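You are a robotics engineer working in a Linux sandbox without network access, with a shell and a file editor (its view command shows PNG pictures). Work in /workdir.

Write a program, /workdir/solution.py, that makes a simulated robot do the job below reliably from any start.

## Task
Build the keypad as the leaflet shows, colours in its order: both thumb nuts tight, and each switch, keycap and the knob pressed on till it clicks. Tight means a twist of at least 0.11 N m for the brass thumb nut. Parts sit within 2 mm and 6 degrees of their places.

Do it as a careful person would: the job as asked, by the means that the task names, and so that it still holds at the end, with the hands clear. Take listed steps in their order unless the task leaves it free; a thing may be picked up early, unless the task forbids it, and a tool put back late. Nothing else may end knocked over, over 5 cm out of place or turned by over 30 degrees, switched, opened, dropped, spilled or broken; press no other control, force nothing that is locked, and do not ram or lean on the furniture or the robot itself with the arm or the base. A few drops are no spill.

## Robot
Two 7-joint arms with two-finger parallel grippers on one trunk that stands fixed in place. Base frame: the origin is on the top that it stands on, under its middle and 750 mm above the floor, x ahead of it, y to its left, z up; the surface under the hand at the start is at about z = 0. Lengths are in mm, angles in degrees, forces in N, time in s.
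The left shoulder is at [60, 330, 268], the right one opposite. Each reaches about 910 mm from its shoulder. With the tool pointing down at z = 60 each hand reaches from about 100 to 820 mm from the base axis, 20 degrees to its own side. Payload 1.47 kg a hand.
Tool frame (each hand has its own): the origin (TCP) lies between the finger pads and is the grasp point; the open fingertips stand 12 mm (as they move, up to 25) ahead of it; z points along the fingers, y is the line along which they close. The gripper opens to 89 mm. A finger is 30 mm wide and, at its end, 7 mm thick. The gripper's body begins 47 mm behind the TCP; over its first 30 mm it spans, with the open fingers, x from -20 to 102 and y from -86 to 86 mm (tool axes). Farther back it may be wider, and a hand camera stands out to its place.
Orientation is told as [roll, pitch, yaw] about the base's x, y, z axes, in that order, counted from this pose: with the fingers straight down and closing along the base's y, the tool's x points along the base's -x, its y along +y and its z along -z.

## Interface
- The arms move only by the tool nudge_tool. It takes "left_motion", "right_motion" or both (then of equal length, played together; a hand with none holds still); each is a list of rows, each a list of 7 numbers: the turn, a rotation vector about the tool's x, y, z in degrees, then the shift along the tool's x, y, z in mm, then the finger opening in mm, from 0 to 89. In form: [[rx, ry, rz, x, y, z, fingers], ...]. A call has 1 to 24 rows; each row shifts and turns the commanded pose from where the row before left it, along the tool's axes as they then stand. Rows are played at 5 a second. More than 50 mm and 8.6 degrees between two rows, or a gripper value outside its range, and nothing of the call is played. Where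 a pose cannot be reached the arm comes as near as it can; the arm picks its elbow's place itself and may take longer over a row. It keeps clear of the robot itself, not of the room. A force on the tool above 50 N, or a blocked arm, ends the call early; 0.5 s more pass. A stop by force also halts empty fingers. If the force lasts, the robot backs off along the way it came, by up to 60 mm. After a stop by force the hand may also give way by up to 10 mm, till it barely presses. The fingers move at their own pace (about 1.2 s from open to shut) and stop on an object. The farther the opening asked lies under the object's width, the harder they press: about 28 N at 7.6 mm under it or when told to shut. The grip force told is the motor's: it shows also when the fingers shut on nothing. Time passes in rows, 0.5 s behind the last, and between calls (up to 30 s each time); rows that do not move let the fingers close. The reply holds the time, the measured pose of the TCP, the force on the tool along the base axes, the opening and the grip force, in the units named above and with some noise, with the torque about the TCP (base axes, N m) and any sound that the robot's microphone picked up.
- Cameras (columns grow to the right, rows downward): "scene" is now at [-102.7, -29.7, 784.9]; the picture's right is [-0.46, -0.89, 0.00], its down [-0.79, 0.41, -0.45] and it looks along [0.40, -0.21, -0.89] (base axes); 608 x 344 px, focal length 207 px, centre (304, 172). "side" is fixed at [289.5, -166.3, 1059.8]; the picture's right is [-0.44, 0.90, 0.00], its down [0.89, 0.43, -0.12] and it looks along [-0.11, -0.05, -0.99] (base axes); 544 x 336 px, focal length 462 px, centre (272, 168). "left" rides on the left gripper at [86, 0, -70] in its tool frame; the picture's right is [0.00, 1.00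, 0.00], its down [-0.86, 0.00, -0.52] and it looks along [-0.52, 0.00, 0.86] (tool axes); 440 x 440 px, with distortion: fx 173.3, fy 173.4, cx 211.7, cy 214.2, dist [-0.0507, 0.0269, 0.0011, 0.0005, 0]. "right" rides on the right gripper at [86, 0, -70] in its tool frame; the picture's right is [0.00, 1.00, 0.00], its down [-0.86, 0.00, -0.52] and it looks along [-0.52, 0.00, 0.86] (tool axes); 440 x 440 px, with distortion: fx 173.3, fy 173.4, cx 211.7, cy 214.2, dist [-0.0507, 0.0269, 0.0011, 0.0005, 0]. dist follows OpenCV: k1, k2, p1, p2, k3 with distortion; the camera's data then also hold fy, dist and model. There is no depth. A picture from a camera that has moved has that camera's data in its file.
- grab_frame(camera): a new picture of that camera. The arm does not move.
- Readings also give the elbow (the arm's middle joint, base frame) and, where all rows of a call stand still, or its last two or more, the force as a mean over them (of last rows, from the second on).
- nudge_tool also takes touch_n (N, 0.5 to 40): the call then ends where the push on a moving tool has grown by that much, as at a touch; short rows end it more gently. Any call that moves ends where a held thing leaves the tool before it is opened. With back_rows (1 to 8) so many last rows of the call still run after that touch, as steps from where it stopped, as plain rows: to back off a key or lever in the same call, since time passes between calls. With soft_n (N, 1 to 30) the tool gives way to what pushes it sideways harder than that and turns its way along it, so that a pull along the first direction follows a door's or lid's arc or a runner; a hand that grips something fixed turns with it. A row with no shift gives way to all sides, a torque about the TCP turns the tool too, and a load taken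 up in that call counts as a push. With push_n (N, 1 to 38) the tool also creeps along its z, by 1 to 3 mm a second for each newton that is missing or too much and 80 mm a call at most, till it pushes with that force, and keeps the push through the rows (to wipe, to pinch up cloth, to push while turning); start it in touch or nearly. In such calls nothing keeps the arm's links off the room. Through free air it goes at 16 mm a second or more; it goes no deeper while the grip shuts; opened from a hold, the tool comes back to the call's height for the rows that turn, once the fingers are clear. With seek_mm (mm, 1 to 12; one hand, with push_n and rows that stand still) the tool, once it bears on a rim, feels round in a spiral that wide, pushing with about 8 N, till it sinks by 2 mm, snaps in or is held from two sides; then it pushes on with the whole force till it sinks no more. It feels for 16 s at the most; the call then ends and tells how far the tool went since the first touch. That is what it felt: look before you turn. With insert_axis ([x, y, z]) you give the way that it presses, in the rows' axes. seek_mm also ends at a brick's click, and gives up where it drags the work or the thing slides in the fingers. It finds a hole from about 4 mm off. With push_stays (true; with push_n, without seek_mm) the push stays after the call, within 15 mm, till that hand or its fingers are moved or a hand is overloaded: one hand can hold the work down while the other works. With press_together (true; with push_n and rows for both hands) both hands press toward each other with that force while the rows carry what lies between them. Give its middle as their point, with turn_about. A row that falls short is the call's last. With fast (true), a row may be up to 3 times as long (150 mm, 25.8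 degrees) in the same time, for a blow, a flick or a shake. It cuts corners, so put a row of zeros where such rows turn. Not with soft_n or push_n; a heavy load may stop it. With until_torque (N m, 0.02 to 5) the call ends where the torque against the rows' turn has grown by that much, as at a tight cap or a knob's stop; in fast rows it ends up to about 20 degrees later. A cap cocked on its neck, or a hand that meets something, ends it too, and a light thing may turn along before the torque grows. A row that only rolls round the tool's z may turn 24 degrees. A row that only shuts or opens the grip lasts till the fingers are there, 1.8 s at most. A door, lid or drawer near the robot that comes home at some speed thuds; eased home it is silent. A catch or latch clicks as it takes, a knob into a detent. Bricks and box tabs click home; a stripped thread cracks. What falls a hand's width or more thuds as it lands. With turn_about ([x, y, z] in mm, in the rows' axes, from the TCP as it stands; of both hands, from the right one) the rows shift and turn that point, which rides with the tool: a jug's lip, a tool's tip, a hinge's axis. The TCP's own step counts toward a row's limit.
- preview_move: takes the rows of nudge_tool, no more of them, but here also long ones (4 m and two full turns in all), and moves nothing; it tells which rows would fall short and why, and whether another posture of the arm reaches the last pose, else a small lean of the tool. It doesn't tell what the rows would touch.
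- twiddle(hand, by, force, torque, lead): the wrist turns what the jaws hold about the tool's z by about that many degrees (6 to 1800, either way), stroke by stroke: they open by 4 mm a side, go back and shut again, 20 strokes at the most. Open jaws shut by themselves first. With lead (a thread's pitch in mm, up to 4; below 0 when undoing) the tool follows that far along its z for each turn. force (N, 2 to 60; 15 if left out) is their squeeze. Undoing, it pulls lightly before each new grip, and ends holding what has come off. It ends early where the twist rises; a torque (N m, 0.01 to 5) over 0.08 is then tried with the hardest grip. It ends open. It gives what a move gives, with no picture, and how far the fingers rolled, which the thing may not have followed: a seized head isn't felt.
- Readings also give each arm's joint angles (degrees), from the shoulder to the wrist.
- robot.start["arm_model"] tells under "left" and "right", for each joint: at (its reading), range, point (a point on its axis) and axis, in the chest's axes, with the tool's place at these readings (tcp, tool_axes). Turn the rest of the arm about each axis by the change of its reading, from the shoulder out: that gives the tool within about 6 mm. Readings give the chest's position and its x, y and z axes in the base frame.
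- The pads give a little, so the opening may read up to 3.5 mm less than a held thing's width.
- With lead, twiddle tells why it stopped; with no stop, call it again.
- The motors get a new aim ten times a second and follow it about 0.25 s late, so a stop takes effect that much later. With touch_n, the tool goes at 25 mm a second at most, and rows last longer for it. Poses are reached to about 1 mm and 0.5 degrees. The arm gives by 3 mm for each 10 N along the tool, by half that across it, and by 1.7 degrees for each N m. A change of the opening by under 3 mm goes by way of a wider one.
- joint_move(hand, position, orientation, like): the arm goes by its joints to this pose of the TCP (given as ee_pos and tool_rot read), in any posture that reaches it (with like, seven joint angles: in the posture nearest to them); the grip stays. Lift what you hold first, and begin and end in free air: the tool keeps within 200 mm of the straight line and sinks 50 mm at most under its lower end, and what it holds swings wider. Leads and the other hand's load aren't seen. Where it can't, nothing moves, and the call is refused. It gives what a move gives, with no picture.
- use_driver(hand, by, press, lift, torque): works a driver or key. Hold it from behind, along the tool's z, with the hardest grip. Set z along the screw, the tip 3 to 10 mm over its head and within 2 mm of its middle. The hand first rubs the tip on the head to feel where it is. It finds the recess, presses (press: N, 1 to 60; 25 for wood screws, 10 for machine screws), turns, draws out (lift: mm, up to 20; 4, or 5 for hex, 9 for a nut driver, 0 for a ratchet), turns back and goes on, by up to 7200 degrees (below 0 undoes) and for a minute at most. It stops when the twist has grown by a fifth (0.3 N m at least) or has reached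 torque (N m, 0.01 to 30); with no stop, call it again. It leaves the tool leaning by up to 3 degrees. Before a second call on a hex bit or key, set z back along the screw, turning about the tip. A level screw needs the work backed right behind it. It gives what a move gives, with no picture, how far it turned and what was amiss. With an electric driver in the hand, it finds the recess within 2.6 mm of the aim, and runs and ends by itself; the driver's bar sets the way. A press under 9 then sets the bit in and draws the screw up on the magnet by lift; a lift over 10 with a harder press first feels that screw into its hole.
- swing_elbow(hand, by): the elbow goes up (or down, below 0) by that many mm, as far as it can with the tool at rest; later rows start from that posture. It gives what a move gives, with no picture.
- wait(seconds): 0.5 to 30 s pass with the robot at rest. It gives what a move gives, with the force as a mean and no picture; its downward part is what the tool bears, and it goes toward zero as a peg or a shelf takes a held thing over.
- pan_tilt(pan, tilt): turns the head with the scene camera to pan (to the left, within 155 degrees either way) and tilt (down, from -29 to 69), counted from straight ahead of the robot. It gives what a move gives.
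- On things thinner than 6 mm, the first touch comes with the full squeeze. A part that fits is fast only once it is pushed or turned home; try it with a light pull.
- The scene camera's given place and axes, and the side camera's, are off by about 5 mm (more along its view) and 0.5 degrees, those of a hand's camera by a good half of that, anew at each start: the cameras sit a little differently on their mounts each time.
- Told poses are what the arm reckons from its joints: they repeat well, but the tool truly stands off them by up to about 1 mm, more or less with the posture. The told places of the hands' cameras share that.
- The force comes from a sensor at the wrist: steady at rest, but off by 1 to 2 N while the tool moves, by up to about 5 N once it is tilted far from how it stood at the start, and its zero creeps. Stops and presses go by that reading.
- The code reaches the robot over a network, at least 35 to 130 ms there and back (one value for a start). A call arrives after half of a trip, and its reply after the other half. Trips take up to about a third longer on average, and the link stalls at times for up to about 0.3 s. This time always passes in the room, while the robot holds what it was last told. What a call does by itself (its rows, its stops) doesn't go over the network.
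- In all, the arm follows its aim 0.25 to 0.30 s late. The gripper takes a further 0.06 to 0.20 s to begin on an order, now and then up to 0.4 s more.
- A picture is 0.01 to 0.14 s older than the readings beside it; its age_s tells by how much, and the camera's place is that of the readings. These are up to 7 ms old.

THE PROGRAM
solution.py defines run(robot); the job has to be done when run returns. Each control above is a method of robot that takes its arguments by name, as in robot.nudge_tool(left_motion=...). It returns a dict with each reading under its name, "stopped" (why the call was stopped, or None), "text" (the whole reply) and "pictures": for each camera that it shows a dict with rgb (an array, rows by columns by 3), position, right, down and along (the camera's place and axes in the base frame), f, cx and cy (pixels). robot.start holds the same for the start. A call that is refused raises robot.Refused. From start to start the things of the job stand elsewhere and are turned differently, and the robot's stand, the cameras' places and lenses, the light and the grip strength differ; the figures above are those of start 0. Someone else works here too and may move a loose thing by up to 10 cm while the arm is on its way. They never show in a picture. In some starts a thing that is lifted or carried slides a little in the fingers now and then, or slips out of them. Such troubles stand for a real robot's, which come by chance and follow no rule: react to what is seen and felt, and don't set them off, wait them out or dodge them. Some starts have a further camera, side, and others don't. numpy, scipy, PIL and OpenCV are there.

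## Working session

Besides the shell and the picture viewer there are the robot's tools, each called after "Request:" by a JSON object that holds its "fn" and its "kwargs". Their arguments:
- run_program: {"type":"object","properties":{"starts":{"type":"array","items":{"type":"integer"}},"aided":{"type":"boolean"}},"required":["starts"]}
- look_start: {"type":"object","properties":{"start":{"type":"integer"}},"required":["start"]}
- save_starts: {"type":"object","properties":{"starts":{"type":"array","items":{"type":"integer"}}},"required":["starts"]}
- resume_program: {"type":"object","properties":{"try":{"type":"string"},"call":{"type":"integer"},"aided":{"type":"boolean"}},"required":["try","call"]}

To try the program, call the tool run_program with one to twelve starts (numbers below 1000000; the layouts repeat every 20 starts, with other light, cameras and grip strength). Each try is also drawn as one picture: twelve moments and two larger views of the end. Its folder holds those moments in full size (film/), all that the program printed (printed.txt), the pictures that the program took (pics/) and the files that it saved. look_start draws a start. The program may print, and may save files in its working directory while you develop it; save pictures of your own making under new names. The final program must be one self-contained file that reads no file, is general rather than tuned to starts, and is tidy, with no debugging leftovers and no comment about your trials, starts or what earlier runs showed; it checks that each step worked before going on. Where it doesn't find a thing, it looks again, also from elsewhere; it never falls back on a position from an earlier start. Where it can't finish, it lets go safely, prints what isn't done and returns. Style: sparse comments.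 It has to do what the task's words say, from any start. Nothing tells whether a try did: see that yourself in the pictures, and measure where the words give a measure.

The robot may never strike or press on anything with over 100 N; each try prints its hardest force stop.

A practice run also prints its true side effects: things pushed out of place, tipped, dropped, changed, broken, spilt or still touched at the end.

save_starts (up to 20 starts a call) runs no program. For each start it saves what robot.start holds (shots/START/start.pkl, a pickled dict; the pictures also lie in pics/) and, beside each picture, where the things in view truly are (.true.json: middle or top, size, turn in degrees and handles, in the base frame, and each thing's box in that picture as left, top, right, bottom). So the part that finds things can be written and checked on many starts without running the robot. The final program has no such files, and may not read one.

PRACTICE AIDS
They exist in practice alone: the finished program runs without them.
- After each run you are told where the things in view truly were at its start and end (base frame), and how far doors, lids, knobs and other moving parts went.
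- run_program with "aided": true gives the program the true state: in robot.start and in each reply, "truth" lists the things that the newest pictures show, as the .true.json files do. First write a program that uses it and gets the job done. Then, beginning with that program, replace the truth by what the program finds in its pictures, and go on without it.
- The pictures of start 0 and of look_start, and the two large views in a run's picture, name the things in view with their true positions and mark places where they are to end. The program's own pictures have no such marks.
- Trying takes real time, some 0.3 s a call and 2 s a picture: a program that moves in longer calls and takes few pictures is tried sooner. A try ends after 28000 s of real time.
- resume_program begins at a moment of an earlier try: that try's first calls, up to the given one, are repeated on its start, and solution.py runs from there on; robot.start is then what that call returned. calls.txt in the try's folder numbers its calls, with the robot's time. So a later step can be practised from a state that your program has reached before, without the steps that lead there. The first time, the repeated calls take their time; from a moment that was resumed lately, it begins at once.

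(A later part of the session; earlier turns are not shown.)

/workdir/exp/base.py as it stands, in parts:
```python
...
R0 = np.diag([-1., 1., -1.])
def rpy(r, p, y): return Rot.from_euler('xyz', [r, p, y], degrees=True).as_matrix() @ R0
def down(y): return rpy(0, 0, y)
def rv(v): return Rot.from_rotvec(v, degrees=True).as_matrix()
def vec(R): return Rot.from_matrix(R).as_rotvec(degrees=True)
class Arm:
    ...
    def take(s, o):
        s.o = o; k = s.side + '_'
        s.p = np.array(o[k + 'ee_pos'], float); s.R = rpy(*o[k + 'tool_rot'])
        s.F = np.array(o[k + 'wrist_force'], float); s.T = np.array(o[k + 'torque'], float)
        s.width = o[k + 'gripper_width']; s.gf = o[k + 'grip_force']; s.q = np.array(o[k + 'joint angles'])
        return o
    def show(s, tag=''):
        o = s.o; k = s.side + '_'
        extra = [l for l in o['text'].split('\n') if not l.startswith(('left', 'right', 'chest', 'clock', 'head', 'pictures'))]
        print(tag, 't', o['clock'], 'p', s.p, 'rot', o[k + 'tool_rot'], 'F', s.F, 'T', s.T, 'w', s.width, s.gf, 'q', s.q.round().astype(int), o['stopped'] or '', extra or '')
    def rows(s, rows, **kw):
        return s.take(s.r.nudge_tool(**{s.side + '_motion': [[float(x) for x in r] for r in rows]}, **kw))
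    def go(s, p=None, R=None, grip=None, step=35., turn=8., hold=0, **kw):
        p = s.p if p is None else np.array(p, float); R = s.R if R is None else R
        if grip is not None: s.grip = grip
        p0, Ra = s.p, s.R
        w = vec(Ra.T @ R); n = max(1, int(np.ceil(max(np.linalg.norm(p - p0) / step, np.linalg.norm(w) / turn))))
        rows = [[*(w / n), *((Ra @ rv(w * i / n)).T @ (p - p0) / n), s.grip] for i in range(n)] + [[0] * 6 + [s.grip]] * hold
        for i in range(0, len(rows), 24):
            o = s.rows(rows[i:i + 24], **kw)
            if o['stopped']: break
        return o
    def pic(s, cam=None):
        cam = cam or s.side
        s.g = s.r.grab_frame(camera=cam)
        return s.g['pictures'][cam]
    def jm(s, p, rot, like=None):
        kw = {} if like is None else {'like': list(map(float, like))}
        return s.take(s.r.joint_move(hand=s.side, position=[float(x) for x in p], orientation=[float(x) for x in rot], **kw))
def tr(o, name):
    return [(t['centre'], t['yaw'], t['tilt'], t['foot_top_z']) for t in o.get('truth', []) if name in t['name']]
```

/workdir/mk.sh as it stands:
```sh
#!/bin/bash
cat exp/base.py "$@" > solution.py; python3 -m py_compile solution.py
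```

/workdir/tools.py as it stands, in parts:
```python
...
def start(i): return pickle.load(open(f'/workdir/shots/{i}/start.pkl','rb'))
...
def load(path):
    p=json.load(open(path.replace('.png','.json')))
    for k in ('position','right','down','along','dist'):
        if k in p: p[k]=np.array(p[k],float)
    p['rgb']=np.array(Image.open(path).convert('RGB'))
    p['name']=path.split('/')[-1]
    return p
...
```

View /workdir/tmp/a.png

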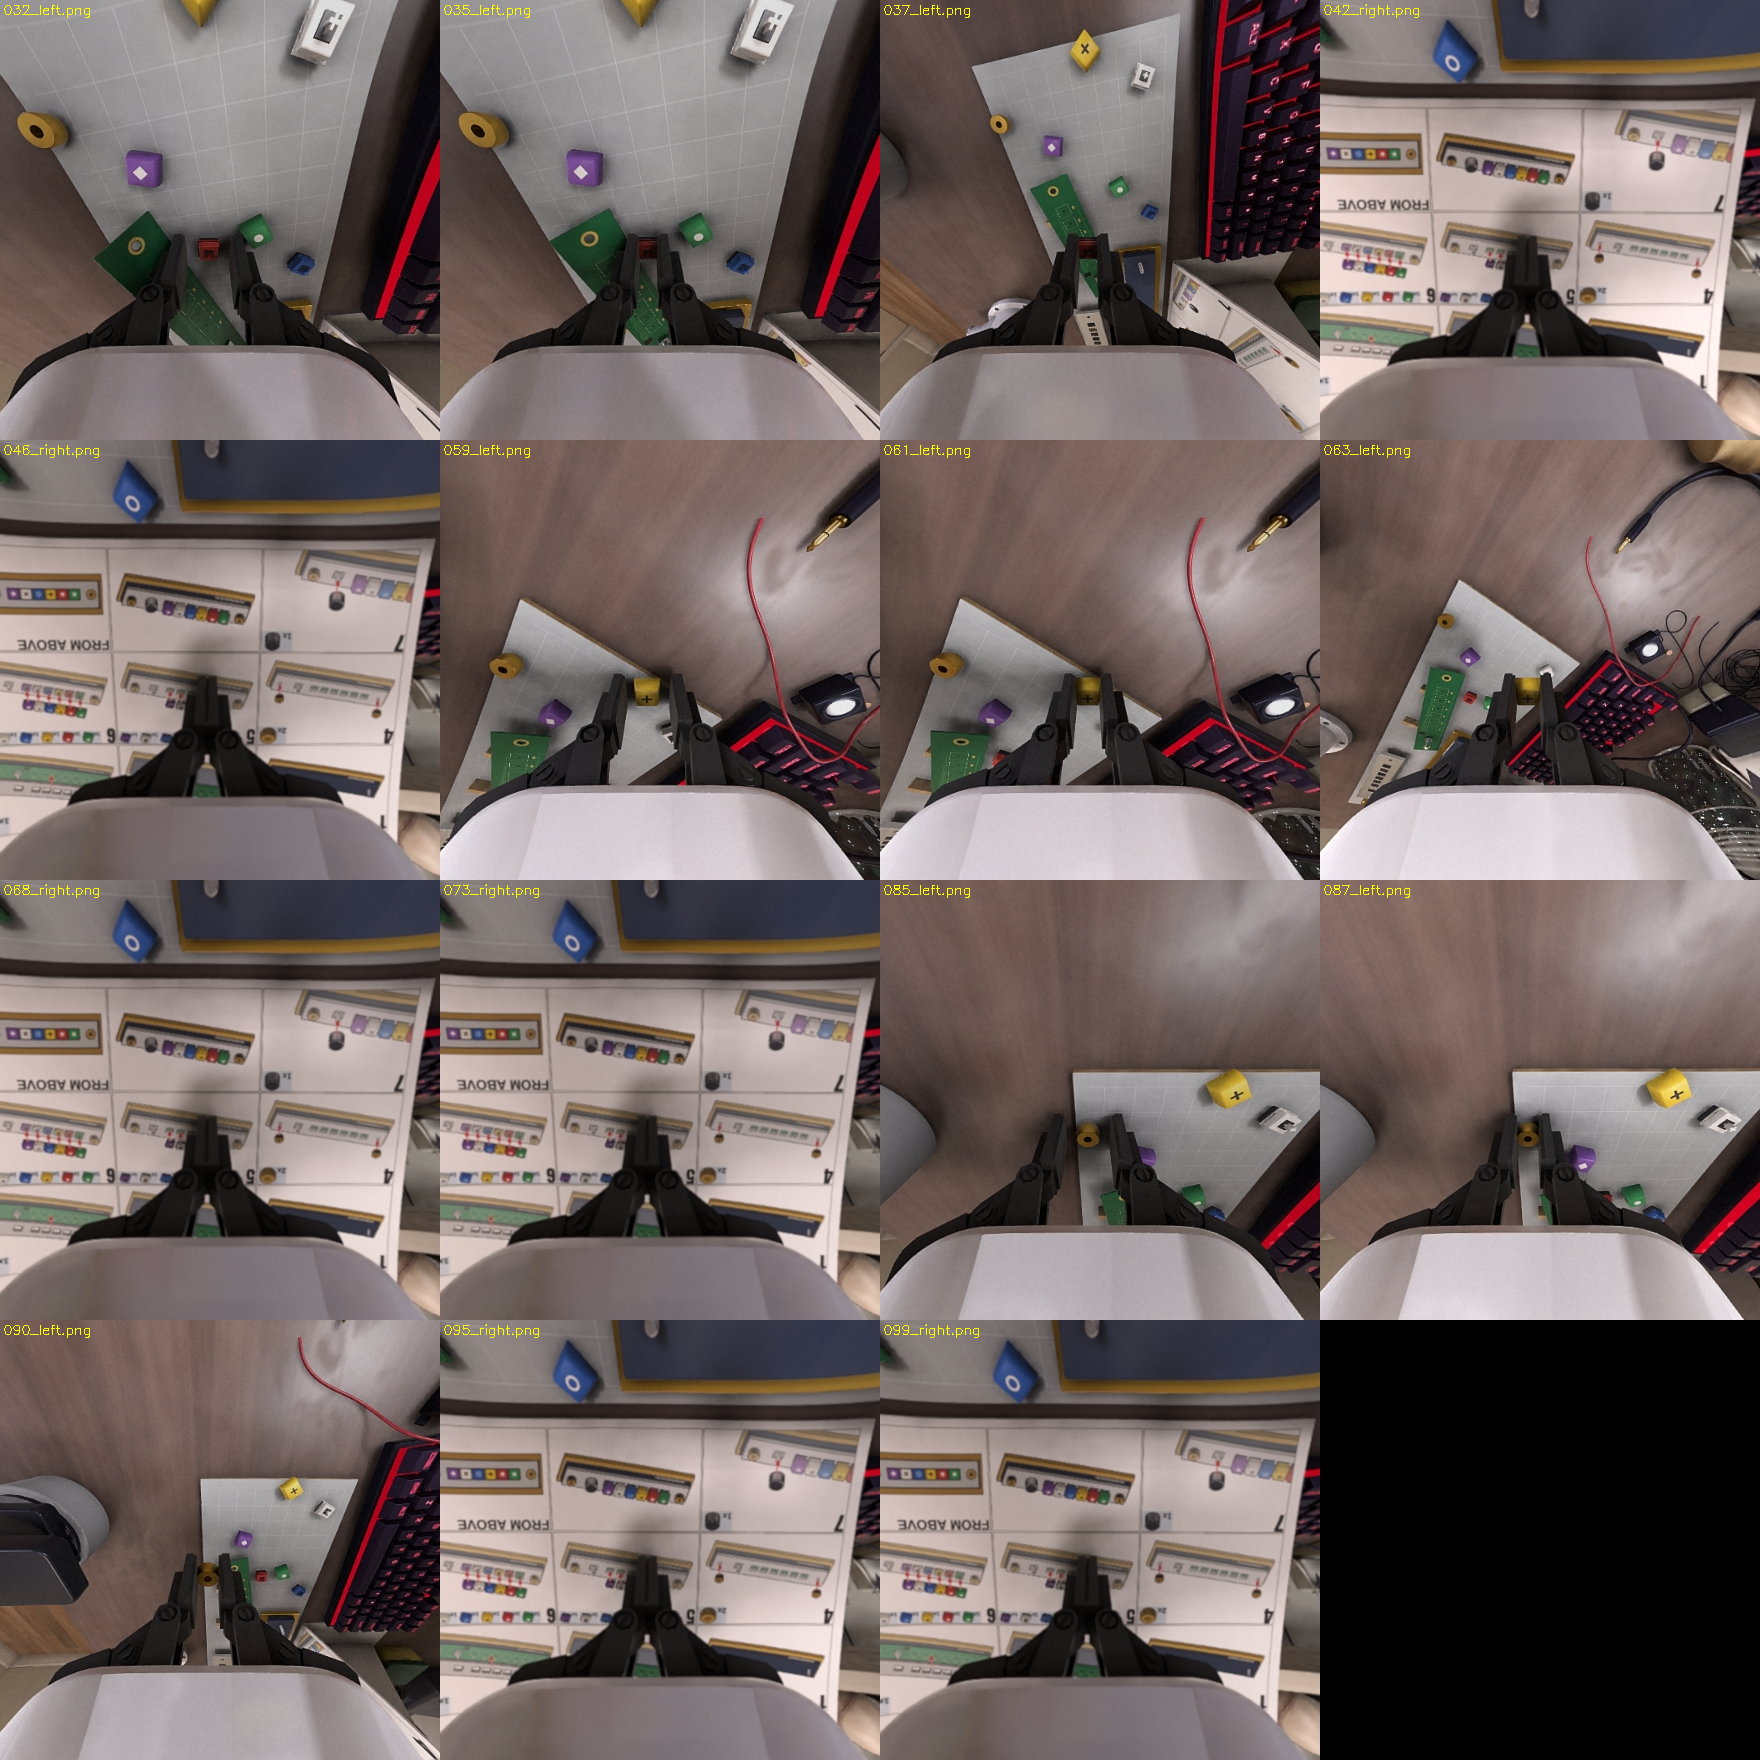

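View /workdir/tmp/b.png

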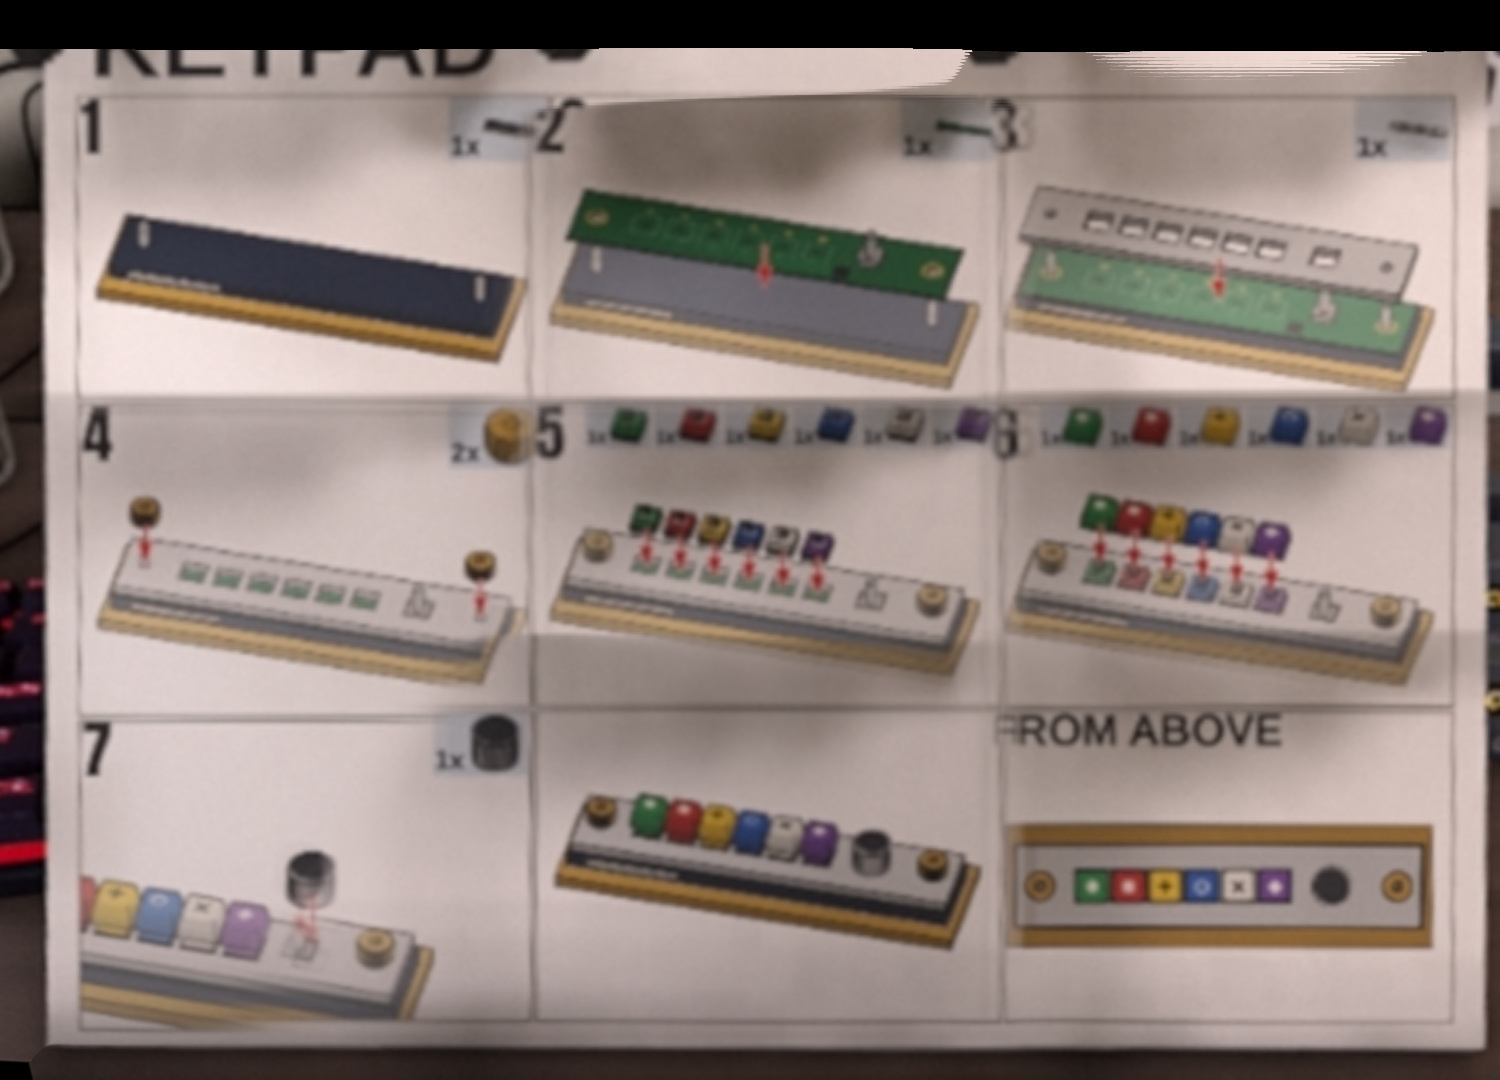

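```bash
cd /workdir; cat >> exp/base.py <<'E'
def rot_of(R): return Rot.from_matrix(R @ R0).as_euler('xyz', degrees=True)
class Kin:
    def __init__(s, m, chest):
        s.ax = np.array(m['axis']); s.ax /= np.linalg.norm(s.ax, axis=1)[:, None]
        s.pt = np.array(m['point']) + chest; s.q0 = np.array(m['at']); s.lim = np.array(m['range'])
        s.tcp = np.array(m['tcp']) + chest; s.R = np.array(m['tool_axes']).T
        s.K = [np.cross(np.eye(3), a) for a in s.ax]
    def fk(s, q):
        R, t, P, A = np.eye(3), np.zeros(3), [], []
        for a, K, p, d in zip(s.ax, s.K, s.pt, np.radians(q - s.q0)):
            P.append(R @ p + t); A.append(R @ a)
            r = np.eye(3) + np.sin(d) * K + (1 - np.cos(d)) * K @ K
            t = t + R @ (p - r @ p); R = R @ r
        return R @ s.tcp + t, R @ s.R, np.array(P), np.array(A)
    def ik(s, p, R, like, w=np.array([1, .3, 2, .3, 1, .3, .3])):
        like = np.array(like, float); lo, hi = s.lim[:, 0] + 6, s.lim[:, 1] - 6
        q = np.clip(like, lo, hi)
        for i in range(80):
            pp, RR, P, A = s.fk(q)
            e = np.r_[p - pp, 200 * np.radians(vec(R @ RR.T))]
            J = np.vstack([np.cross(A, pp - P).T, 200 * A.T]) * np.pi / 180
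            k = .3 if i < 50 else .02
            free = np.ones(7, bool)
            for _ in range(3):
                Jf = J[:, free]
                d = np.zeros(7)
                d[free] = np.linalg.solve(Jf.T @ Jf + np.diag((k * w[free]) ** 2 + .01), Jf.T @ e + (i < 50) * ((k * w) ** 2 * (like - q))[free])
                out = ((q <= lo) & (d < 0)) | ((q >= hi) & (d > 0))
                if not out.any(): break
                free &= ~out
            q = np.clip(q + d * min(1, 20 / (abs(d).max() + 1e-9)), lo, hi)
        return q, np.linalg.norm(e)
E
cat > t1.py <<'E'
exec(open('exp/base.py').read())
from tools import start
s=start(0)
k=Kin(s['arm_model']['right'],np.array(s['chest position']))
print(k.fk(np.zeros(7))[3], Kin(s['arm_model']['left'],np.array(s['chest position'])).fk(np.zeros(7))[3])
for p in ([199,-310,40],[199,-410,40],[294,-290,60],[294,-100,60],[294,-480,60],[280,163,30],[150,150,30],[150,-220,30],[280,-700,30],[200,-300,300]):
    phi=np.degrees(np.arctan2(p[1]+330,p[0]-60))
    for name,like in (('norm',[phi,-20,0,150,0,50,(phi+90+180)%360-180]),('flip',[phi,0,0,140,169,-40,(phi-90+180)%360-180])):
        q,e=k.ik(np.array(p,float),down(90),like)
        print(p,name,q.round(),round(e,2),k.fk(q)[2][[3,4]].round().tolist())
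E
python3 t1.py
```

```text
[[ 0.  0.  1.]
 [-0.  1.  0.]
 [-0. -0.  1.]
 [-0.  1.  0.]
 [-0. -0.  1.]
 [-0.  1.  0.]
 [-0. -0.  1.]] [[ 0.  0. -1.]
 [-0.  1.  0.]
 [ 0. -0. -1.]
 [-0.  1.  0.]
 [ 0.  0. -1.]
 [-0.  1.  0.]
 [ 0.  0. -1.]]
[199, -310, 40] norm [  65. -110.  -84.  175.  -79.  116.  152.] 35.12 [[-11.0, -603.0, 173.0], [218.0, -368.0, 297.0]]
[199, -310, 40] flip [ 39. -11. -25. 165. 169. -25. -66.] 0.0 [[67.0, -353.0, 565.0], [268.0, -279.0, 287.0]]
[199, -410, 40] norm [  26. -110.  -85.  175.  -83.  114.  113.] 23.7 [[-165.0, -500.0, 172.0], [162.0, -457.0, 294.0]]
[199, -410, 40] flip [  12.   -8.  -37.  161.  169.  -25. -105.] 0.0 [[68.0, -360.0, 564.0], [273.0, -429.0, 287.0]]
[294, -290, 60] norm [ 10. -28.   0. 175.   0.  33. 100.] 0.0 [[-29.0, -345.0, 552.0], [219.0, -303.0, 307.0]]
[294, -290, 60] flip [-52.   7.  66. 146. 169. -32. -66.] 0.0 [[132.0, -344.0, 557.0], [364.0, -259.0, 307.0]]
[294, -100, 60] norm [ 45.  -7.   0. 157.  -0.  30. 135.] 0.0 [[70.0, -320.0, 565.0], [240.0, -153.0, 307.0]]
[294, -100, 60] flip [ 26.  18.  22. 126. 169. -38. -34.] 0.0 [[174.0, -252.0, 532.0], [336.0, -37.0, 307.0]]
[294, -480, 60] norm [-33. -18.   0. 167.  -0.  30.  57.] 0.0 [[28.0, -310.0, 563.0], [230.0, -439.0, 307.0]]
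[294, -480, 60] flip [ -63.   11.   34.  137.  169.  -34. -110.] 0.0 [[131.0, -404.0, 547.0], [365.0, -506.0, 307.0]]
[280, 163, 30] norm [ 66.  30.   0. 112.  -0.  38. 156.] 0.0 [[138.0, -156.0, 497.0], [249.0, 94.0, 277.0]]
[280, 163, 30] flip [ 61.  59.  11.  60. 169. -62. -18.] 0.0 [[186.0, -81.0, 372.0], [303.0, 235.0, 277.0]]
[150, 150, 30] norm [ 80.  22.  -1. 124.   1.  34. 169.] 0.0 [[88.0, -174.0, 520.0], [136.0, 75.0, 277.0]]
[150, 150, 30] flip [ 73.  47.  12.  82. 169. -52.  -3.] 0.0 [[125.0, -89.0, 430.0], [153.0, 226.0, 277.0]]
[150, -220, 30] norm [ 93. -54. -72. 175. -58.  62. 169.] 49.53 [[121.0, -555.0, 453.0], [208.0, -260.0, 284.0]]
[150, -220, 30] flip [ 87.  -8. -31. 165. 169. -22. -23.] 0.0 [[87.0, -329.0, 564.0], [180.0, -150.0, 277.0]]
[280, -700, 30] norm [-59.  14.   0. 137.  -0.  29.  31.] 0.0 [[122.0, -435.0, 540.0], [241.0, -635.0, 277.0]]
[280, -700, 30] flip [ -68.   37.   13.  101.  169.  -44. -140.] 0.0 [[152.0, -526.0, 472.0], [329.0, -758.0, 277.0]]
[200, -300, 300] norm [ 12. -70.   0. 151.   0.  99. 102.] 0.0 [[-193.0, -385.0, 416.0], [126.0, -316.0, 547.0]]
[200, -300, 300] flip [ 48. -40. -17. 138. 169. -81. -53.] 0.0 [[-28.0, -453.0, 525.0], [261.0, -254.0, 547.0]]
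```

```bash
cd /workdir; python3 - <<'E'
s=open('exp/base.py').read()
s=s.replace("""        p = s.p if p is None else np.array(p, float); R = s.R if R is None else R
        if grip is not None: s.grip = grip
        p0, Ra = s.p, s.R""","""        p = s.cp if p is None else np.array(p, float); R = s.cR if R is None else R
        if grip is not None: s.grip = grip
        p0, Ra = s.cp, s.cR""")
s=s.replace("""        return s.take(s.r.nudge_tool(**{s.side + '_motion': [[float(x) for x in r] for r in rows]}, **kw))""","""        o = s.take(s.r.nudge_tool(**{s.side + '_motion': [[float(x) for x in r] for r in rows]}, **kw))
        for r in rows:
            s.cp = s.cp + s.cR @ np.array(r[3:6]); s.cR = s.cR @ rv(r[:3])
        if o['stopped'] or 'push_n' in kw or np.linalg.norm(s.cp - s.p) > 8: s.cp, s.cR = s.p.copy(), s.R.copy()
        return o""")
s=s.replace("""        return s.take(s.r.joint_move(hand=s.side, position=[float(x) for x in p], orientation=[float(x) for x in rot], **kw))""","""        s.take(s.r.joint_move(hand=s.side, position=[float(x) for x in p], orientation=[float(x) for x in rot], **kw))
        s.cp, s.cR = np.array(p, float), rpy(*rot)""")
open('exp/base.py','w').write(s)
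E
cat > exp/e3.py <<'E'
def run(robot):
    a = Arm(robot, 'right'); b = Arm(robot, 'left')
    t0 = time.time()
    k = Kin(robot.start['arm_model']['right'], np.array(robot.start['chest position']))
    b.go([400, 330, 400], down(0)); b.show()
    p = np.array([250, -550, 250.]); q, e = k.ik(p, down(90), [-55, 0, 10, 130, 165, -60, -140]); print(q, e)
    a.jm(p, [0, 0, 90], q); a.show('jm'); print(a.o['text'], time.time() - t0)
    for p, y in (([250, -550, 250], 90), ([250, -400, 200], 90), ([199, -410, 80], 90), ([294, -290, 90], 90), ([294, -200, 90], 90), ([280, 163, 80], 90), ([150, 150, 80], 90), ([170, -200, 80], 90), ([294, -290, 90], 90), ([294, -290, 90], 0), ([294, -290, 90], -90), ([280, -600, 80], -90), ([294, -290, 90], -90)):
        a.go(p, down(y)); a.show(str(p))
    for i in range(3):
        a.go(); a.show('still')
    for d in ([.3, 0, 0], [.3, 0, 0], [.3, 0, 0], [.3, 0, 0], [-.3, 0, 0], [-.3, 0, 0], [0, .5, 0], [0, .5, 0], [0, -.5, 0], [0, -.5, 0], [0, 0, -.5], [0, 0, -.5], [0, 0, -5], [0, 0, -5], [0, 0, 5], [5, 0, 0], [-5, 0, 0]):
        a.go(a.cp + d); a.show(str(a.cp))
    a.take(robot.wait(seconds=2)); a.show()
    print(robot.preview_move(right_motion=[[0, 0, 0, 0, -200, 0, 30]])['text'])
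    print(time.time() - t0)
E
./mk.sh exp/e3.py
```

```text
(no output)
```

Request:
{"fn": "run_program", "kwargs": {"starts": [0]}}

```text
start 0: the program ran to its end; ended at 55 s after 37 calls; force stops 0; side effects: none; picture: runs/006_start0/film.png
truly, at the start (base frame, mm): circuit board middle [199.0, -160.0, 26.0], turned -90.0 degrees; switch plate middle [199.0, -410.0, 19.0], turned -90.0 degrees; brass thumb nut middle [175.0, 0.0, 12.0], turned -63.0 degrees; brass thumb nut middle [201.0, -565.0, 12.0], turned -90.0 degrees; green key switch middle [309.0, -490.0, 14.0], turned -86.0 degrees; green keycap middle [276.0, -83.0, 12.0], turned 24.0 degrees; red key switch middle [242.0, -92.0, 14.0], turned 170.0 degrees; red keycap middle [248.0, -432.0, 12.0], turned 23.0 degrees; yellow key switch middle [259.0, -490.0, 14.0], turned -81.0 degrees; yellow keycap middle [262.0, 36.0, 12.0], turned 127.0 degrees; blue key switch middle [310.0, -120.0, 14.0], turned 56.0 degrees; blue keycap middle [319.0, -421.0, 12.0], turned 42.0 degrees; white key switch middle [306.0, 12.0, 14.0], turned -25.0 degrees; white keycap middle [309.0, -540.0, 12.0], turned -96.0 degrees; purple key switch middle [259.0, -540.0, 14.0], turned -100.0 degrees; purple keycap middle [217.0, -28.0, 12.0], turned -18.0 degrees
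truly, at the end (base frame, mm): circuit board middle [199.0, -160.0, 26.0], turned -90.0 degrees; switch plate middle [199.0, -410.0, 19.0], turned -90.0 degrees; brass thumb nut middle [175.0, 0.0, 12.0], turned -63.0 degrees; brass thumb nut middle [201.0, -565.0, 12.0], turned -90.0 degrees; green key switch middle [309.0, -490.0, 14.0], turned -86.0 degrees; green keycap middle [276.0, -83.0, 12.0], turned 24.0 degrees; red key switch middle [242.0, -92.0, 14.0], turned 170.0 degrees; red keycap middle [248.0, -432.0, 12.0], turned 23.0 degrees; yellow key switch middle [259.0, -490.0, 14.0], turned -81.0 degrees; yellow keycap middle [262.0, 36.0, 12.0], turned 127.0 degrees; blue key switch middle [310.0, -120.0, 14.0], turned 56.0 degrees; blue keycap middle [319.0, -421.0, 12.0], turned 42.0 degrees; white key switch middle [306.0, 12.0, 14.0], turned -25.0 degrees; white keycap middle [309.0, -540.0, 12.0], turned -96.0 degrees; purple key switch middle [259.0, -540.0, 14.0], turned -100.0 degrees; purple keycap middle [217.0, -28.0, 12.0], turned -18.0 degrees
-0.1  0.   0.3] T [ 0.01 -0.01  0.01] w 88.9 0.2 q [100 -20 -78 146 150 -42 136]  
[ 294.9 -290.    90. ] t 41.8 p [ 294.3 -290.7   89.4] rot [0.0, 0.2, -90.3] F [-0.1  0.   0.2] T [-0.01 -0.03  0.  ] w 88.9 0.1 q [100 -20 -78 146 150 -42 136]  
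[ 294.6 -290.    90. ] t 42.7 p [ 292.8 -291.2   89.2] rot [0.0, 0.2, -90.3] F [-0.1  0.1  0.2] T [-0.02 -0.01  0.  ] w 88.9 0.1 q [ 99 -20 -77 147 150 -42 136]  
[ 294.6 -289.5   90. ] t 43.5 p [ 293.5 -290.2   89. ] rot [0.0, 0.2, -90.3] F [-0.1  0.1  0. ] T [-0.02  0.    0.  ] w 88.9 0.0 q [100 -20 -78 147 151 -41 136]  
[ 294.6 -289.    90. ] t 44.3 p [ 293.4 -290.2   89. ] rot [0.0, 0.2, -90.3] F [-0.1 -0.1  0.1] T [ 0.01 -0.01  0.01] w 88.9 0.1 q [100 -20 -78 147 151 -41 136]  
[ 294.6 -289.5   90. ] t 45.2 p [ 293.4 -290.2   89. ] rot [0.0, 0.2, -90.3] F [0. 0. 0.] T [-0.01  0.    0.  ] w 88.9 0.0 q [100 -20 -78 147 151 -41 136]  
[ 294.6 -290.    90. ] t 46.0 p [ 293.4 -290.2   89. ] rot [0.0, 0.2, -90.3] F [-0.1  0.  -0.2] T [0.01 0.   0.  ] w 88.9 0.1 q [100 -20 -78 147 151 -41 136]  
[ 294.6 -290.    89.5] t 46.8 p [ 293.4 -290.2   89. ] rot [0.0, 0.2, -90.3] F [-0.2  0.1 -0.1] T [-0.01 -0.02  0.  ] w 88.9 0.1 q [100 -20 -78 147 151 -41 136]  
[ 294.6 -290.    89. ] t 47.7 p [ 293.4 -290.2   89. ] rot [0.0, 0.2, -90.3] F [0. 0. 0.] T [0. 0. 0.] w 88.9 0.0 q [100 -20 -78 147 151 -41 136]  
[ 294.6 -290.    84. ] t 48.5 p [ 293.  -291.2   83.6] rot [-0.1, 0.2, -90.3] F [-0.2 -0.2  0. ] T [ 0.02 -0.03  0.01] w 88.9 0.1 q [101 -19 -80 147 150 -40 136]  
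[ 294.6 -290.    79. ] t 50.1 p [ 293.8 -290.2   78.8] rot [0.0, 0.2, -90.3] F [ 0.1 -0.3  0.3] T [0.04 0.02 0.01] w 88.9 0.1 q [104 -19 -83 147 150 -39 136]  
[ 294.6 -290.    84. ] t 51.0 p [ 293.5 -290.3   83.9] rot [0.0, 0.2, -90.3] F [-0.3 -0.1 -0.1] T [ 0.01 -0.05 -0.01] w 88.9 0.1 q [102 -19 -80 147 151 -40 135]  
[ 299.6 -290.    84. ] t 51.8 p [ 298.2 -290.2   83.9] rot [0.0, 0.2, -90.3] F [-0.1 -0.2  0.2] T [ 0.03 -0.02  0.  ] w 88.9 0.0 q [104 -19 -82 146 151 -40 135]  
[ 294.6 -290.    84. ] t 52.6 p [ 293.1 -289.9   84. ] rot [0.0, 0.1, -90.3] F [-0.1  0.   0. ] T [-0.01 -0.03  0.  ] w 88.9 0.0 q [101 -19 -80 147 151 -40 135]  
 t 55.2 p [ 293.3 -290.    84.1] rot [0.0, 0.2, -90.3] F [-0.1  0.  -0.1] T [-0.01 -0.02  0.  ] w 88.9 0.0 q [101 -19 -80 147 151 -40 135]  
right hand would fall short: row 1 (row 1: the arm would meet the robot's body; short by 114.0 mm and 0.0 degrees; no clear posture reaches the last pose from here)
71.47221231460571
```

```bash
cd /workdir; cat runs/006*/printed.txt | cut -c1-260
```

```text
 t 3.0 p [399.6 331.1 400.2] rot [-0.1, -0.1, 0.0] F [ 0.1 -0.2  0. ] T [0.02 0.01 0.  ] w 88.9 0.0 q [  16  -26  -12  113   -5   92 -175]  
[  17.    -12.59  -57.14  120.23  168.52  -67.09 -124.99] 1.9422490056883142e-13
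jm t 8.8 p [ 249.8 -549.6  249.3] rot [-0.3, 0.0, 89.9] F [0.  0.  0.3] T [-0.02  0.    0.  ] w 88.9 0.1 q [  19  -14  -59  120  167  -67 -124]  
clock: 8.8
left_ee_pos: [400.0, 330.4, 399.7]
left_tool_rot: [0.0, 0.0, 0.0]
left_wrist_force: [0.0, -0.1, 0.0]
left_torque: [0.01, -0.01, 0.0]
left_gripper_width: 88.9
left_grip_force: 0.1
left_joint angles: [15.9, -25.5, -11.5, 112.5, -4.9, 92.5, -174.7]
left_elbow: [-14.1, 361.9, 555.1]
right_ee_pos: [249.8, -549.6, 249.3]
right_tool_rot: [-0.3, 0.0, 89.9]
right_wrist_force: [0.0, 0.0, 0.3]
right_torque: [-0.02, 0.0, 0.0]
right_gripper_width: 88.9
right_grip_force: 0.1
right_joint angles: [19.2, -13.8, -58.6, 120.5, 167.4, -67.1, -123.6]
right_elbow: [34.1, -387.0, 559.1]
chest position: [0.0, -0.2, 267.9]
chest axes: [[1.0, 0.0, 0.0], [0.0, 1.0, 0.0], [0.0, 0.0, 1.0]]
head pan, tilt: [-27.5, 63.1] 11.254052877426147
[250, -550, 250] t 9.7 p [ 249.7 -549.8  249.3] rot [-0.3, 0.0, 89.8] F [-0.3  0.   0.4] T [ 0.   -0.04 -0.01] w 88.9 0.1 q [  19  -14  -59  120  168  -67 -124]  
[250, -400, 200] t 11.4 p [ 249.4 -399.3  199.6] rot [-0.3, 0.1, 89.8] F [ 0.2 -0.4  0.3] T [0.08 0.02 0.  ] w 88.9 0.0 q [ 18 -25 -28 143 167 -60 -91]  
[199, -410, 80] t 12.9 p [ 198.4 -409.4   80.3] rot [0.0, -0.1, 89.9] F [0.2 0.  0.5] T [-0.01  0.02  0.01] w 88.9 0.1 q [ 14 -19 -35 161 162 -36 -94]  
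[294, -290, 90] t 14.7 p [ 294.3 -290.1   90.3] rot [0.0, 0.0, 89.8] F [ 0.3  0.2 -0.1] T [-0.02  0.03  0.  ] w 88.9 0.1 q [ 70  -3 -58 144 176 -37 -75]  
[294, -200, 90] t 16.0 p [ 293.4 -200.    90.2] rot [0.1, 0.0, 89.8] F [0.  0.  0.1] T [ 0.01 -0.01  0.  ] w 88.9 0.0 q [ 139  -12 -103  139  162  -40  -40]  
[280, 163, 80] t 18.0 p [287.6 -29.   85.7] rot [0.1, -0.1, 90.0] F [0.5 0.  0.3] T [-0.01  0.05  0.  ] w 88.9 0.1 q [175 -68 -90 122 109 -78  25]  
[150, 150, 80] t 18.9 p [286.8 -28.6  85.3] rot [0.1, -0.1, 90.1] F [ 0.2 -0.1  0. ] T [0.02 0.03 0.  ] w 88.9 0.0 q [176 -68 -90 122 109 -78  26]  
[170, -200, 80] t 20.8 p [ 169.8 -200.1   78.8] rot [-0.2, -0.3, 89.5] F [ 0.  -0.1  0.1] T [0.   0.01 0.  ] w 88.9 0.1 q [146 -66 -68 168 116 -71  46]  
[294, -290, 90] t 22.6 p [ 292.4 -291.1   89.9] rot [-0.1, -0.3, 89.5] F [ 0.3 -0.1  0.1] T [ 0.02  0.04 -0.01] w 88.9 0.0 q [114 -67 -75 155 113 -75  -1]  
[294, -290, 90] t 25.6 p [ 292.4 -290.    89.7] rot [0.0, -0.2, -0.4] F [ 0.  -0.1 -0.1] T [0. 0. 0.] w 88.9 0.1 q [108 -45 -76 152 125 -58  76]  
[294, -290, 90] t 28.7 p [ 292.9 -290.2   89.2] rot [0.0, 0.1, -90.4] F [ 0.2 -0.2  0.1] T [0.02 0.03 0.01] w 88.9 0.1 q [ 99 -19 -77 147 151 -41 135]  
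[280, -600, 80] t 31.9 p [ 276.3 -599.1   79.7] rot [-0.1, 0.2, -90.3] F [-0.2  0.   0.3] T [ 0.01 -0.04  0.01] w 88.9 0.1 q [ 69 -47 -99 128 124 -60  94]  
[294, -290, 90] t 35.2 p [ 293.  -291.2   89.2] rot [0.0, 0.2, -90.3] F [-0.3 -0.1  0. ] T [ 0.02 -0.05  0.  ] w 88.9 0.0 q [ 99 -20 -78 147 150 -42 136]  
still t 36.0 p [ 293.  -291.2   89.2] rot [0.0, 0.2, -90.3] F [-0.1 -0.2  0. ] T [ 0.03 -0.02  0.  ] w 88.9 0.0 q [ 99 -20 -77 147 150 -42 136]  
still t 36.8 p [ 293.  -291.2   89.2] rot [0.0, 0.2, -90.3] F [-0.2 -0.2  0.1] T [ 0.03 -0.03  0.  ] w 88.9 0.2 q [ 99 -20 -77 147 150 -42 136]  
still t 37.7 p [ 293.  -291.2   89.2] rot [0.0, 0.2, -90.3] F [-0.2 -0.1  0. ] T [ 0.01 -0.03  0.01] w 88.9 0.0 q [ 99 -20 -77 147 150 -42 136]  
[ 294.3 -290.    90. ] t 38.5 p [ 293.  -291.2   89.2] rot [0.0, 0.2, -90.3] F [-0.3 -0.1  0.1] T [ 0.02 -0.05  0.01] w 88.9 0.1 q [ 99 -20 -77 147 150 -42 136]  
[ 294.6 -290.    90. ] t 39.3 p [ 293.  -291.2   89.2] rot [0.0, 0.2, -90.3] F [-0.3 -0.3  0.2] T [ 0.04 -0.05  0.01] w 88.9 0.1 q [ 99 -20 -77 147 150 -42 136]  
[ 294.9 -290.    90. ] t 40.2 p [ 293.  -291.2   89.2] rot [0.0, 0.2, -90.3] F [-0.2 -0.2  0.1] T [ 0.02 -0.04  0.  ] w 88.9 0.1 q [ 99 -20 -77 147 150 -42 136]  
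[ 295.2 -290.    90. ] t 41.0 p [ 294.5 -290.7   89.4] rot [0.0, 0.2, -90.3] F [-0.1  0.   0.3] T [ 0.01 -0.01  0.01] w 88.9 0.2 q [100 -20 -78 146 150 -42 136]  
[ 294.9 -290.    90. ] t 41.8 p [ 294.3 -290.7   89.4] rot [0.0, 0.2, -90.3] F [-0.1  0.   0.2] T [-0.01 -0.03  0.  ] w 88.9 0.1 q [100 -20 -78 146 150 -42 136]  
[ 294.6 -290.    90. ] t 42.7 p [ 292.8 -291.2   89.2] rot [0.0, 0.2, -90.3] F [-0.1  0.1  0.2] T [-0.02 -0.01  0.  ] w 88.9 0.1 q [ 99 -20 -77 147 150 -42 136]  
[ 294.6 -289.5   90. ] t 43.5 p [ 293.5 -290.2   89. ] rot [0.0, 0.2, -90.3] F [-0.1  0.1  0. ] T [-0.02  0.    0.  ] w 88.9 0.0 q [100 -20 -78 147 151 -41 136]  
[ 294.6 -289.    90. ] t 44.3 p [ 293.4 -290.2   89. ] rot [0.0, 0.2, -90.3] F [-0.1 -0.1  0.1] T [ 0.01 -0.01  0.01] w 88.9 0.1 q [100 -20 -78 147 151 -41 136]  
[ 294.6 -289.5   90. ] t 45.2 p [ 293.4 -290.2   89. ] rot [0.0, 0.2, -90.3] F [0. 0. 0.] T [-0.01  0.    0.  ] w 88.9 0.0 q [100 -20 -78 147 151 -41 136]  
[ 294.6 -290.    90. ] t 46.0 p [ 293.4 -290.2   89. ] rot [0.0, 0.2, -90.3] F [-0.1  0.  -0.2] T [0.01 0.   0.  ] w 88.9 0.1 q [100 -20 -78 147 151 -41 136]  
[ 294.6 -290.    89.5] t 46.8 p [ 293.4 -290.2   89. ] rot [0.0, 0.2, -90.3] F [-0.2  0.1 -0.1] T [-0.01 -0.02  0.  ] w 88.9 0.1 q [100 -20 -78 147 151 -41 136]  
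[ 294.6 -290.    89. ] t 47.7 p [ 293.4 -290.2   89. ] rot [0.0, 0.2, -90.3] F [0. 0. 0.] T [0. 0. 0.] w 88.9 0.0 q [100 -20 -78 147 151 -41 136]  
[ 294.6 -290.    84. ] t 48.5 p [ 293.  -291.2   83.6] rot [-0.1, 0.2, -90.3] F [-0.2 -0.2  0. ] T [ 0.02 -0.03  0.01] w 88.9 0.1 q [101 -19 -80 147 150 -40 136]  
[ 294.6 -290.    79. ] t 50.1 p [ 293.8 -290.2   78.8] rot [0.0, 0.2, -90.3] F [ 0.1 -0.3  0.3] T [0.04 0.02 0.01] w 88.9 0.1 q [104 -19 -83 147 150 -39 136]  
[ 294.6 -290.    84. ] t 51.0 p [ 293.5 -290.3   83.9] rot [0.0, 0.2, -90.3] F [-0.3 -0.1 -0.1] T [ 0.01 -0.05 -0.01] w 88.9 0.1 q [102 -19 -80 147 151 -40 135]  
[ 299.6 -290.    84. ] t 51.8 p [ 298.2 -290.2   83.9] rot [0.0, 0.2, -90.3] F [-0.1 -0.2  0.2] T [ 0.03 -0.02  0.  ] w 88.9 0.0 q [104 -19 -82 146 151 -40 135]  
[ 294.6 -290.    84. ] t 52.6 p [ 293.1 -289.9   84. ] rot [0.0, 0.1, -90.3] F [-0.1  0.   0. ] T [-0.01 -0.03  0.  ] w 88.9 0.0 q [101 -19 -80 147 151 -40 135]  
 t 55.2 p [ 293.3 -290.    84.1] rot [0.0, 0.2, -90.3] F [-0.1  0.  -0.1] T [-0.01 -0.02  0.  ] w 88.9 0.0 q [101 -19 -80 147 151 -40 135]  
right hand would fall short: row 1 (row 1: the arm would meet the robot's body; short by 114.0 mm and 0.0 degrees; no clear posture reaches the last pose from here)
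71.47221231460571
```

```bash
cd /workdir; cat >> exp/base.py <<'E'
def wrap(a, m=360): return (a + m / 2) % m - m / 2
def posture(a, p, R, fam=None):
    k = a.kin; sh = k.pt[0]; sg = 1 if a.side == 'right' else -1
    w = np.array(p) - 247 * R[:, 2]
    phi = np.degrees(np.arctan2(w[1] - sh[1], w[0] - sh[0])); r = np.hypot(*(w - sh)[:2])
    if fam is None: fam = 0 if r > 228 else 1
    best = None
    for q5 in ((0,) if fam == 0 else (155, -155)):
        for q7 in (-120, 0, 120):
            like = [sg * phi, -10, 0, 140, q5, 40 if fam == 0 else -40, q7]
            q, e = k.ik(np.array(p, float), R, like, w=np.array([1, .1, 1, .1, 2, .1, .01]))
            c = 100 * e + np.abs(q - a.q).sum() * .1 + 3 * np.maximum(0, 25 - np.minimum(q - k.lim[:, 0], k.lim[:, 1] - q)).sum() + abs(q[4] - q5) * (2 if fam == 0 else .5)
            if best is None or c < best[0]: best = c, q, e
    return best[1]
def to(a, p, R, fam=None):
    if not hasattr(a, 'kin'): a.kin = Kin(a.r.start['arm_model'][a.side], np.array(a.r.start['chest position'])) if 'arm_model' in a.r.start else KIN[a.side]
    q = posture(a, p, R, fam)
    try: a.jm(p, rot_of(R), q)
    except a.r.Refused as e: print('REFUSED', p, q, e); raise
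def settle(a, p, R=None, tol=.35, n=5):
    p = np.array(p, float); R = a.cR if R is None else R
    for i in range(n):
        e = p - a.p
        if np.linalg.norm(e) < tol: break
        a.go(a.cp + e * .8, a.cR)
E
python3 - <<'E'
import pickle
s=pickle.load(open('/workdir/shots/0/start.pkl','rb'))
open('/workdir/exp/base.py','a').write("AM = %r\nKIN = {k: Kin(v, np.array([0, 0, 268.])) for k, v in AM.items()}\n"%s['arm_model'])
E
cat > exp/e4.py <<'E'
def run(robot):
    a = Arm(robot, 'right'); b = Arm(robot, 'left'); t0 = time.time()
    d = np.array([220, -480, 0.]); d /= np.linalg.norm(d); up = np.array([0, 0, 1.])
    Rl = np.array([up, np.cross(d, up), d]).T
    to(b, [280, -150, 200] - 130 * d, Rl, 0); b.show('left')
    cam = np.array([280, -150, 200.]) + 86 * up - 70 * d
    spot = cam + 44 * d - 8 * up
    yaw0 = np.degrees(np.arctan2(d[1], d[0])) + 180
    for c, yaw, z in (((309, -490), 94, 13.5), ((309, -540), 84, 12), ((201, -565), 90, 12), ((283, -592), 90, 15)):
        to(a, [*c, 120], down(yaw), 0); a.show('over'); a.go(grip=30); a.go([*c, 60], step=20); a.pic(); a.go([*c, z + 25], step=12); settle(a, [*c, z + 25]); a.show('down')
        a.go(grip=0); a.show('shut'); pg, Rg = a.cp.copy(), a.cR.copy()
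        a.go([*c, 120]); a.pic()
        to(a, spot + 25 * up + 30 * d, down(yaw0), 0); a.show('at')
        b.go([280, -150, 200], Rl); b.show()
        for R in (down(yaw0), down(yaw0 - 45), down(yaw0 - 90)):
            a.go(spot - 25 * R[:, 2], R); a.show('show'); b.pic()
        a.go(spot + 25 * up + 30 * d, down(yaw0))
        R = rv(-60 * np.cross(d, up) * 1) @ down(yaw0)
        if R[:, 2] @ d > 0: R = rv(60 * np.cross(d, up)) @ down(yaw0)
        a.go(spot - 25 * R[:, 2], R); a.show('under'); b.pic()
        b.go([280, -150, 200] - 130 * d, Rl)
        to(a, [*c, 120], Rg, 0); a.go(pg + [0, 0, 15], Rg); a.go(pg + [0, 0, .5], Rg); a.go(grip=30); a.go([*c, 120], Rg); a.show('back')
        print(time.time() - t0)
E
./mk.sh exp/e4.py; cat > t1.py <<'E'
exec(open('exp/base.py').read())
class A: pass
b=A(); b.side='left'; b.kin=KIN['left']; b.q=np.array(AM['left']['at'])
a=A(); a.side='right'; a.kin=KIN['right']; a.q=np.array(AM['right']['at'])
d = np.array([220, -480, 0.]); d /= np.linalg.norm(d); up = np.array([0, 0, 1.])
Rl = np.array([up, np.cross(d, up), d]).T
t=time.time()
for k in (130,0):
    q=posture(b,[280, -150, 200] - k * d, Rl, 0); print(q,b.kin.fk(q)[0],b.kin.fk(q)[2])
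print(time.time()-t)
print(posture(a,[268,-124,300],down(114)))
E
python3 t1.py
```

```text
[150.59 112.   -68.56 173.49  23.17 -88.45 109.5 ] [225.83 -31.82 200.  ] [[  60.    330.    268.  ]
 [  60.    330.    268.  ]
 [-176.66  196.58  158.25]
 [-146.4   157.56  140.43]
 [ 188.15  222.33  225.38]
 [ 188.15  222.33  225.38]
 [ 163.41  104.35  199.98]]
[117.36  59.47 -56.46 146.39  10.05 -89.    46.64] [ 280. -150.  200.] [[ 60.   330.   268.  ]
 [ 60.   330.   268.  ]
 [-55.96 105.83 416.85]
 [-23.9   72.64 391.85]
 [227.44  97.33 147.8 ]
 [227.44  97.33 147.8 ]
 [217.57 -13.83 199.98]]
0.11496210098266602
[ 44.72 -36.94   0.   137.58  -0.    79.37 110.72]
```

```bash
cd /workdir; sed -i 's/Rl, 0)/Rl, 1)/' t1.py exp/e4.py; python3 t1.py; ./mk.sh exp/e4.py
```

```text
[   9.66  -61.4    91.69  174.93 -159.14   55.61 -125.49] [225.83 -31.82 200.  ] [[  60.    330.    268.  ]
 [  60.    330.    268.  ]
 [-193.61  373.18  408.25]
 [-203.16  321.59  406.86]
 [  66.73  166.68  244.09]
 [  66.73  166.68  244.09]
 [ 163.41  104.35  199.98]]
[ -23.34  -54.02   98.92  151.09 -168.88   60.51 -131.33] [ 280. -150.  200.] [[  60.    330.    268.  ]
 [  60.    330.    268.  ]
 [-157.72  236.06  440.12]
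 [-141.58  186.55  433.51]
 [ 125.27   50.51  250.16]
 [ 125.27   50.51  250.16]
 [ 217.57  -13.83  199.98]]
0.21914458274841309
[ 44.72 -36.94   0.   137.58  -0.    79.37 110.72]
```

```bash
cd /workdir; sed -i 's/\[280, -150, 200/[390, -200, 350/g; s/\[220, -480, 0.\]/[330, -530, 0.]/; s/\[268,-124,300\]/[378,-175,450]/; s/130 \* d/90 * d/g; s/(130,0)/(90,0)/' t1.py exp/e4.py; python3 t1.py; ./mk.sh exp/e4.py
```

```text
[  -7.46  -38.89   63.34  143.88  169.     39.23 -137.02] [ 342.43 -123.6   350.  ] [[  60.    330.    268.  ]
 [  60.    330.    268.  ]
 [-122.4   306.13  496.07]
 [ -98.15  261.98  510.84]
 [ 167.99   58.45  405.58]
 [ 167.99   58.45  405.58]
 [ 263.24    3.56  349.98]]
[ 32.12  19.91  29.91 132.2    2.76 -60.07 -11.16] [ 390. -200.  350.] [[ 60.   330.   268.  ]
 [ 60.   330.   268.  ]
 [144.51 276.98 543.5 ]
 [166.81 232.06 528.01]
 [247.1    1.68 275.39]
 [247.1    1.68 275.39]
 [310.81 -72.84 349.98]]
0.24430203437805176
[ 25.98 -19.15   0.    99.35  -0.    99.81  91.99]
```

```bash
cd /workdir; sed -i 's/Rl, 1)/Rl, 0)/' t1.py exp/e4.py; python3 t1.py | grep -v "^ \["; ./mk.sh exp/e4.py
```

```text
[ 58.1    4.94   0.01 151.07   0.   -66.01  -0.  ] [ 342.43 -123.6   350.  ] [[ 60.   330.   268.  ]
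[ 58.1   17.62   0.   132.27   0.   -59.88  -0.  ] [ 390. -200.  350.] [[ 60.   330.   268.  ]
0.1065068244934082
[ 25.98 -19.15   0.    99.35  -0.    99.81  91.99]
```

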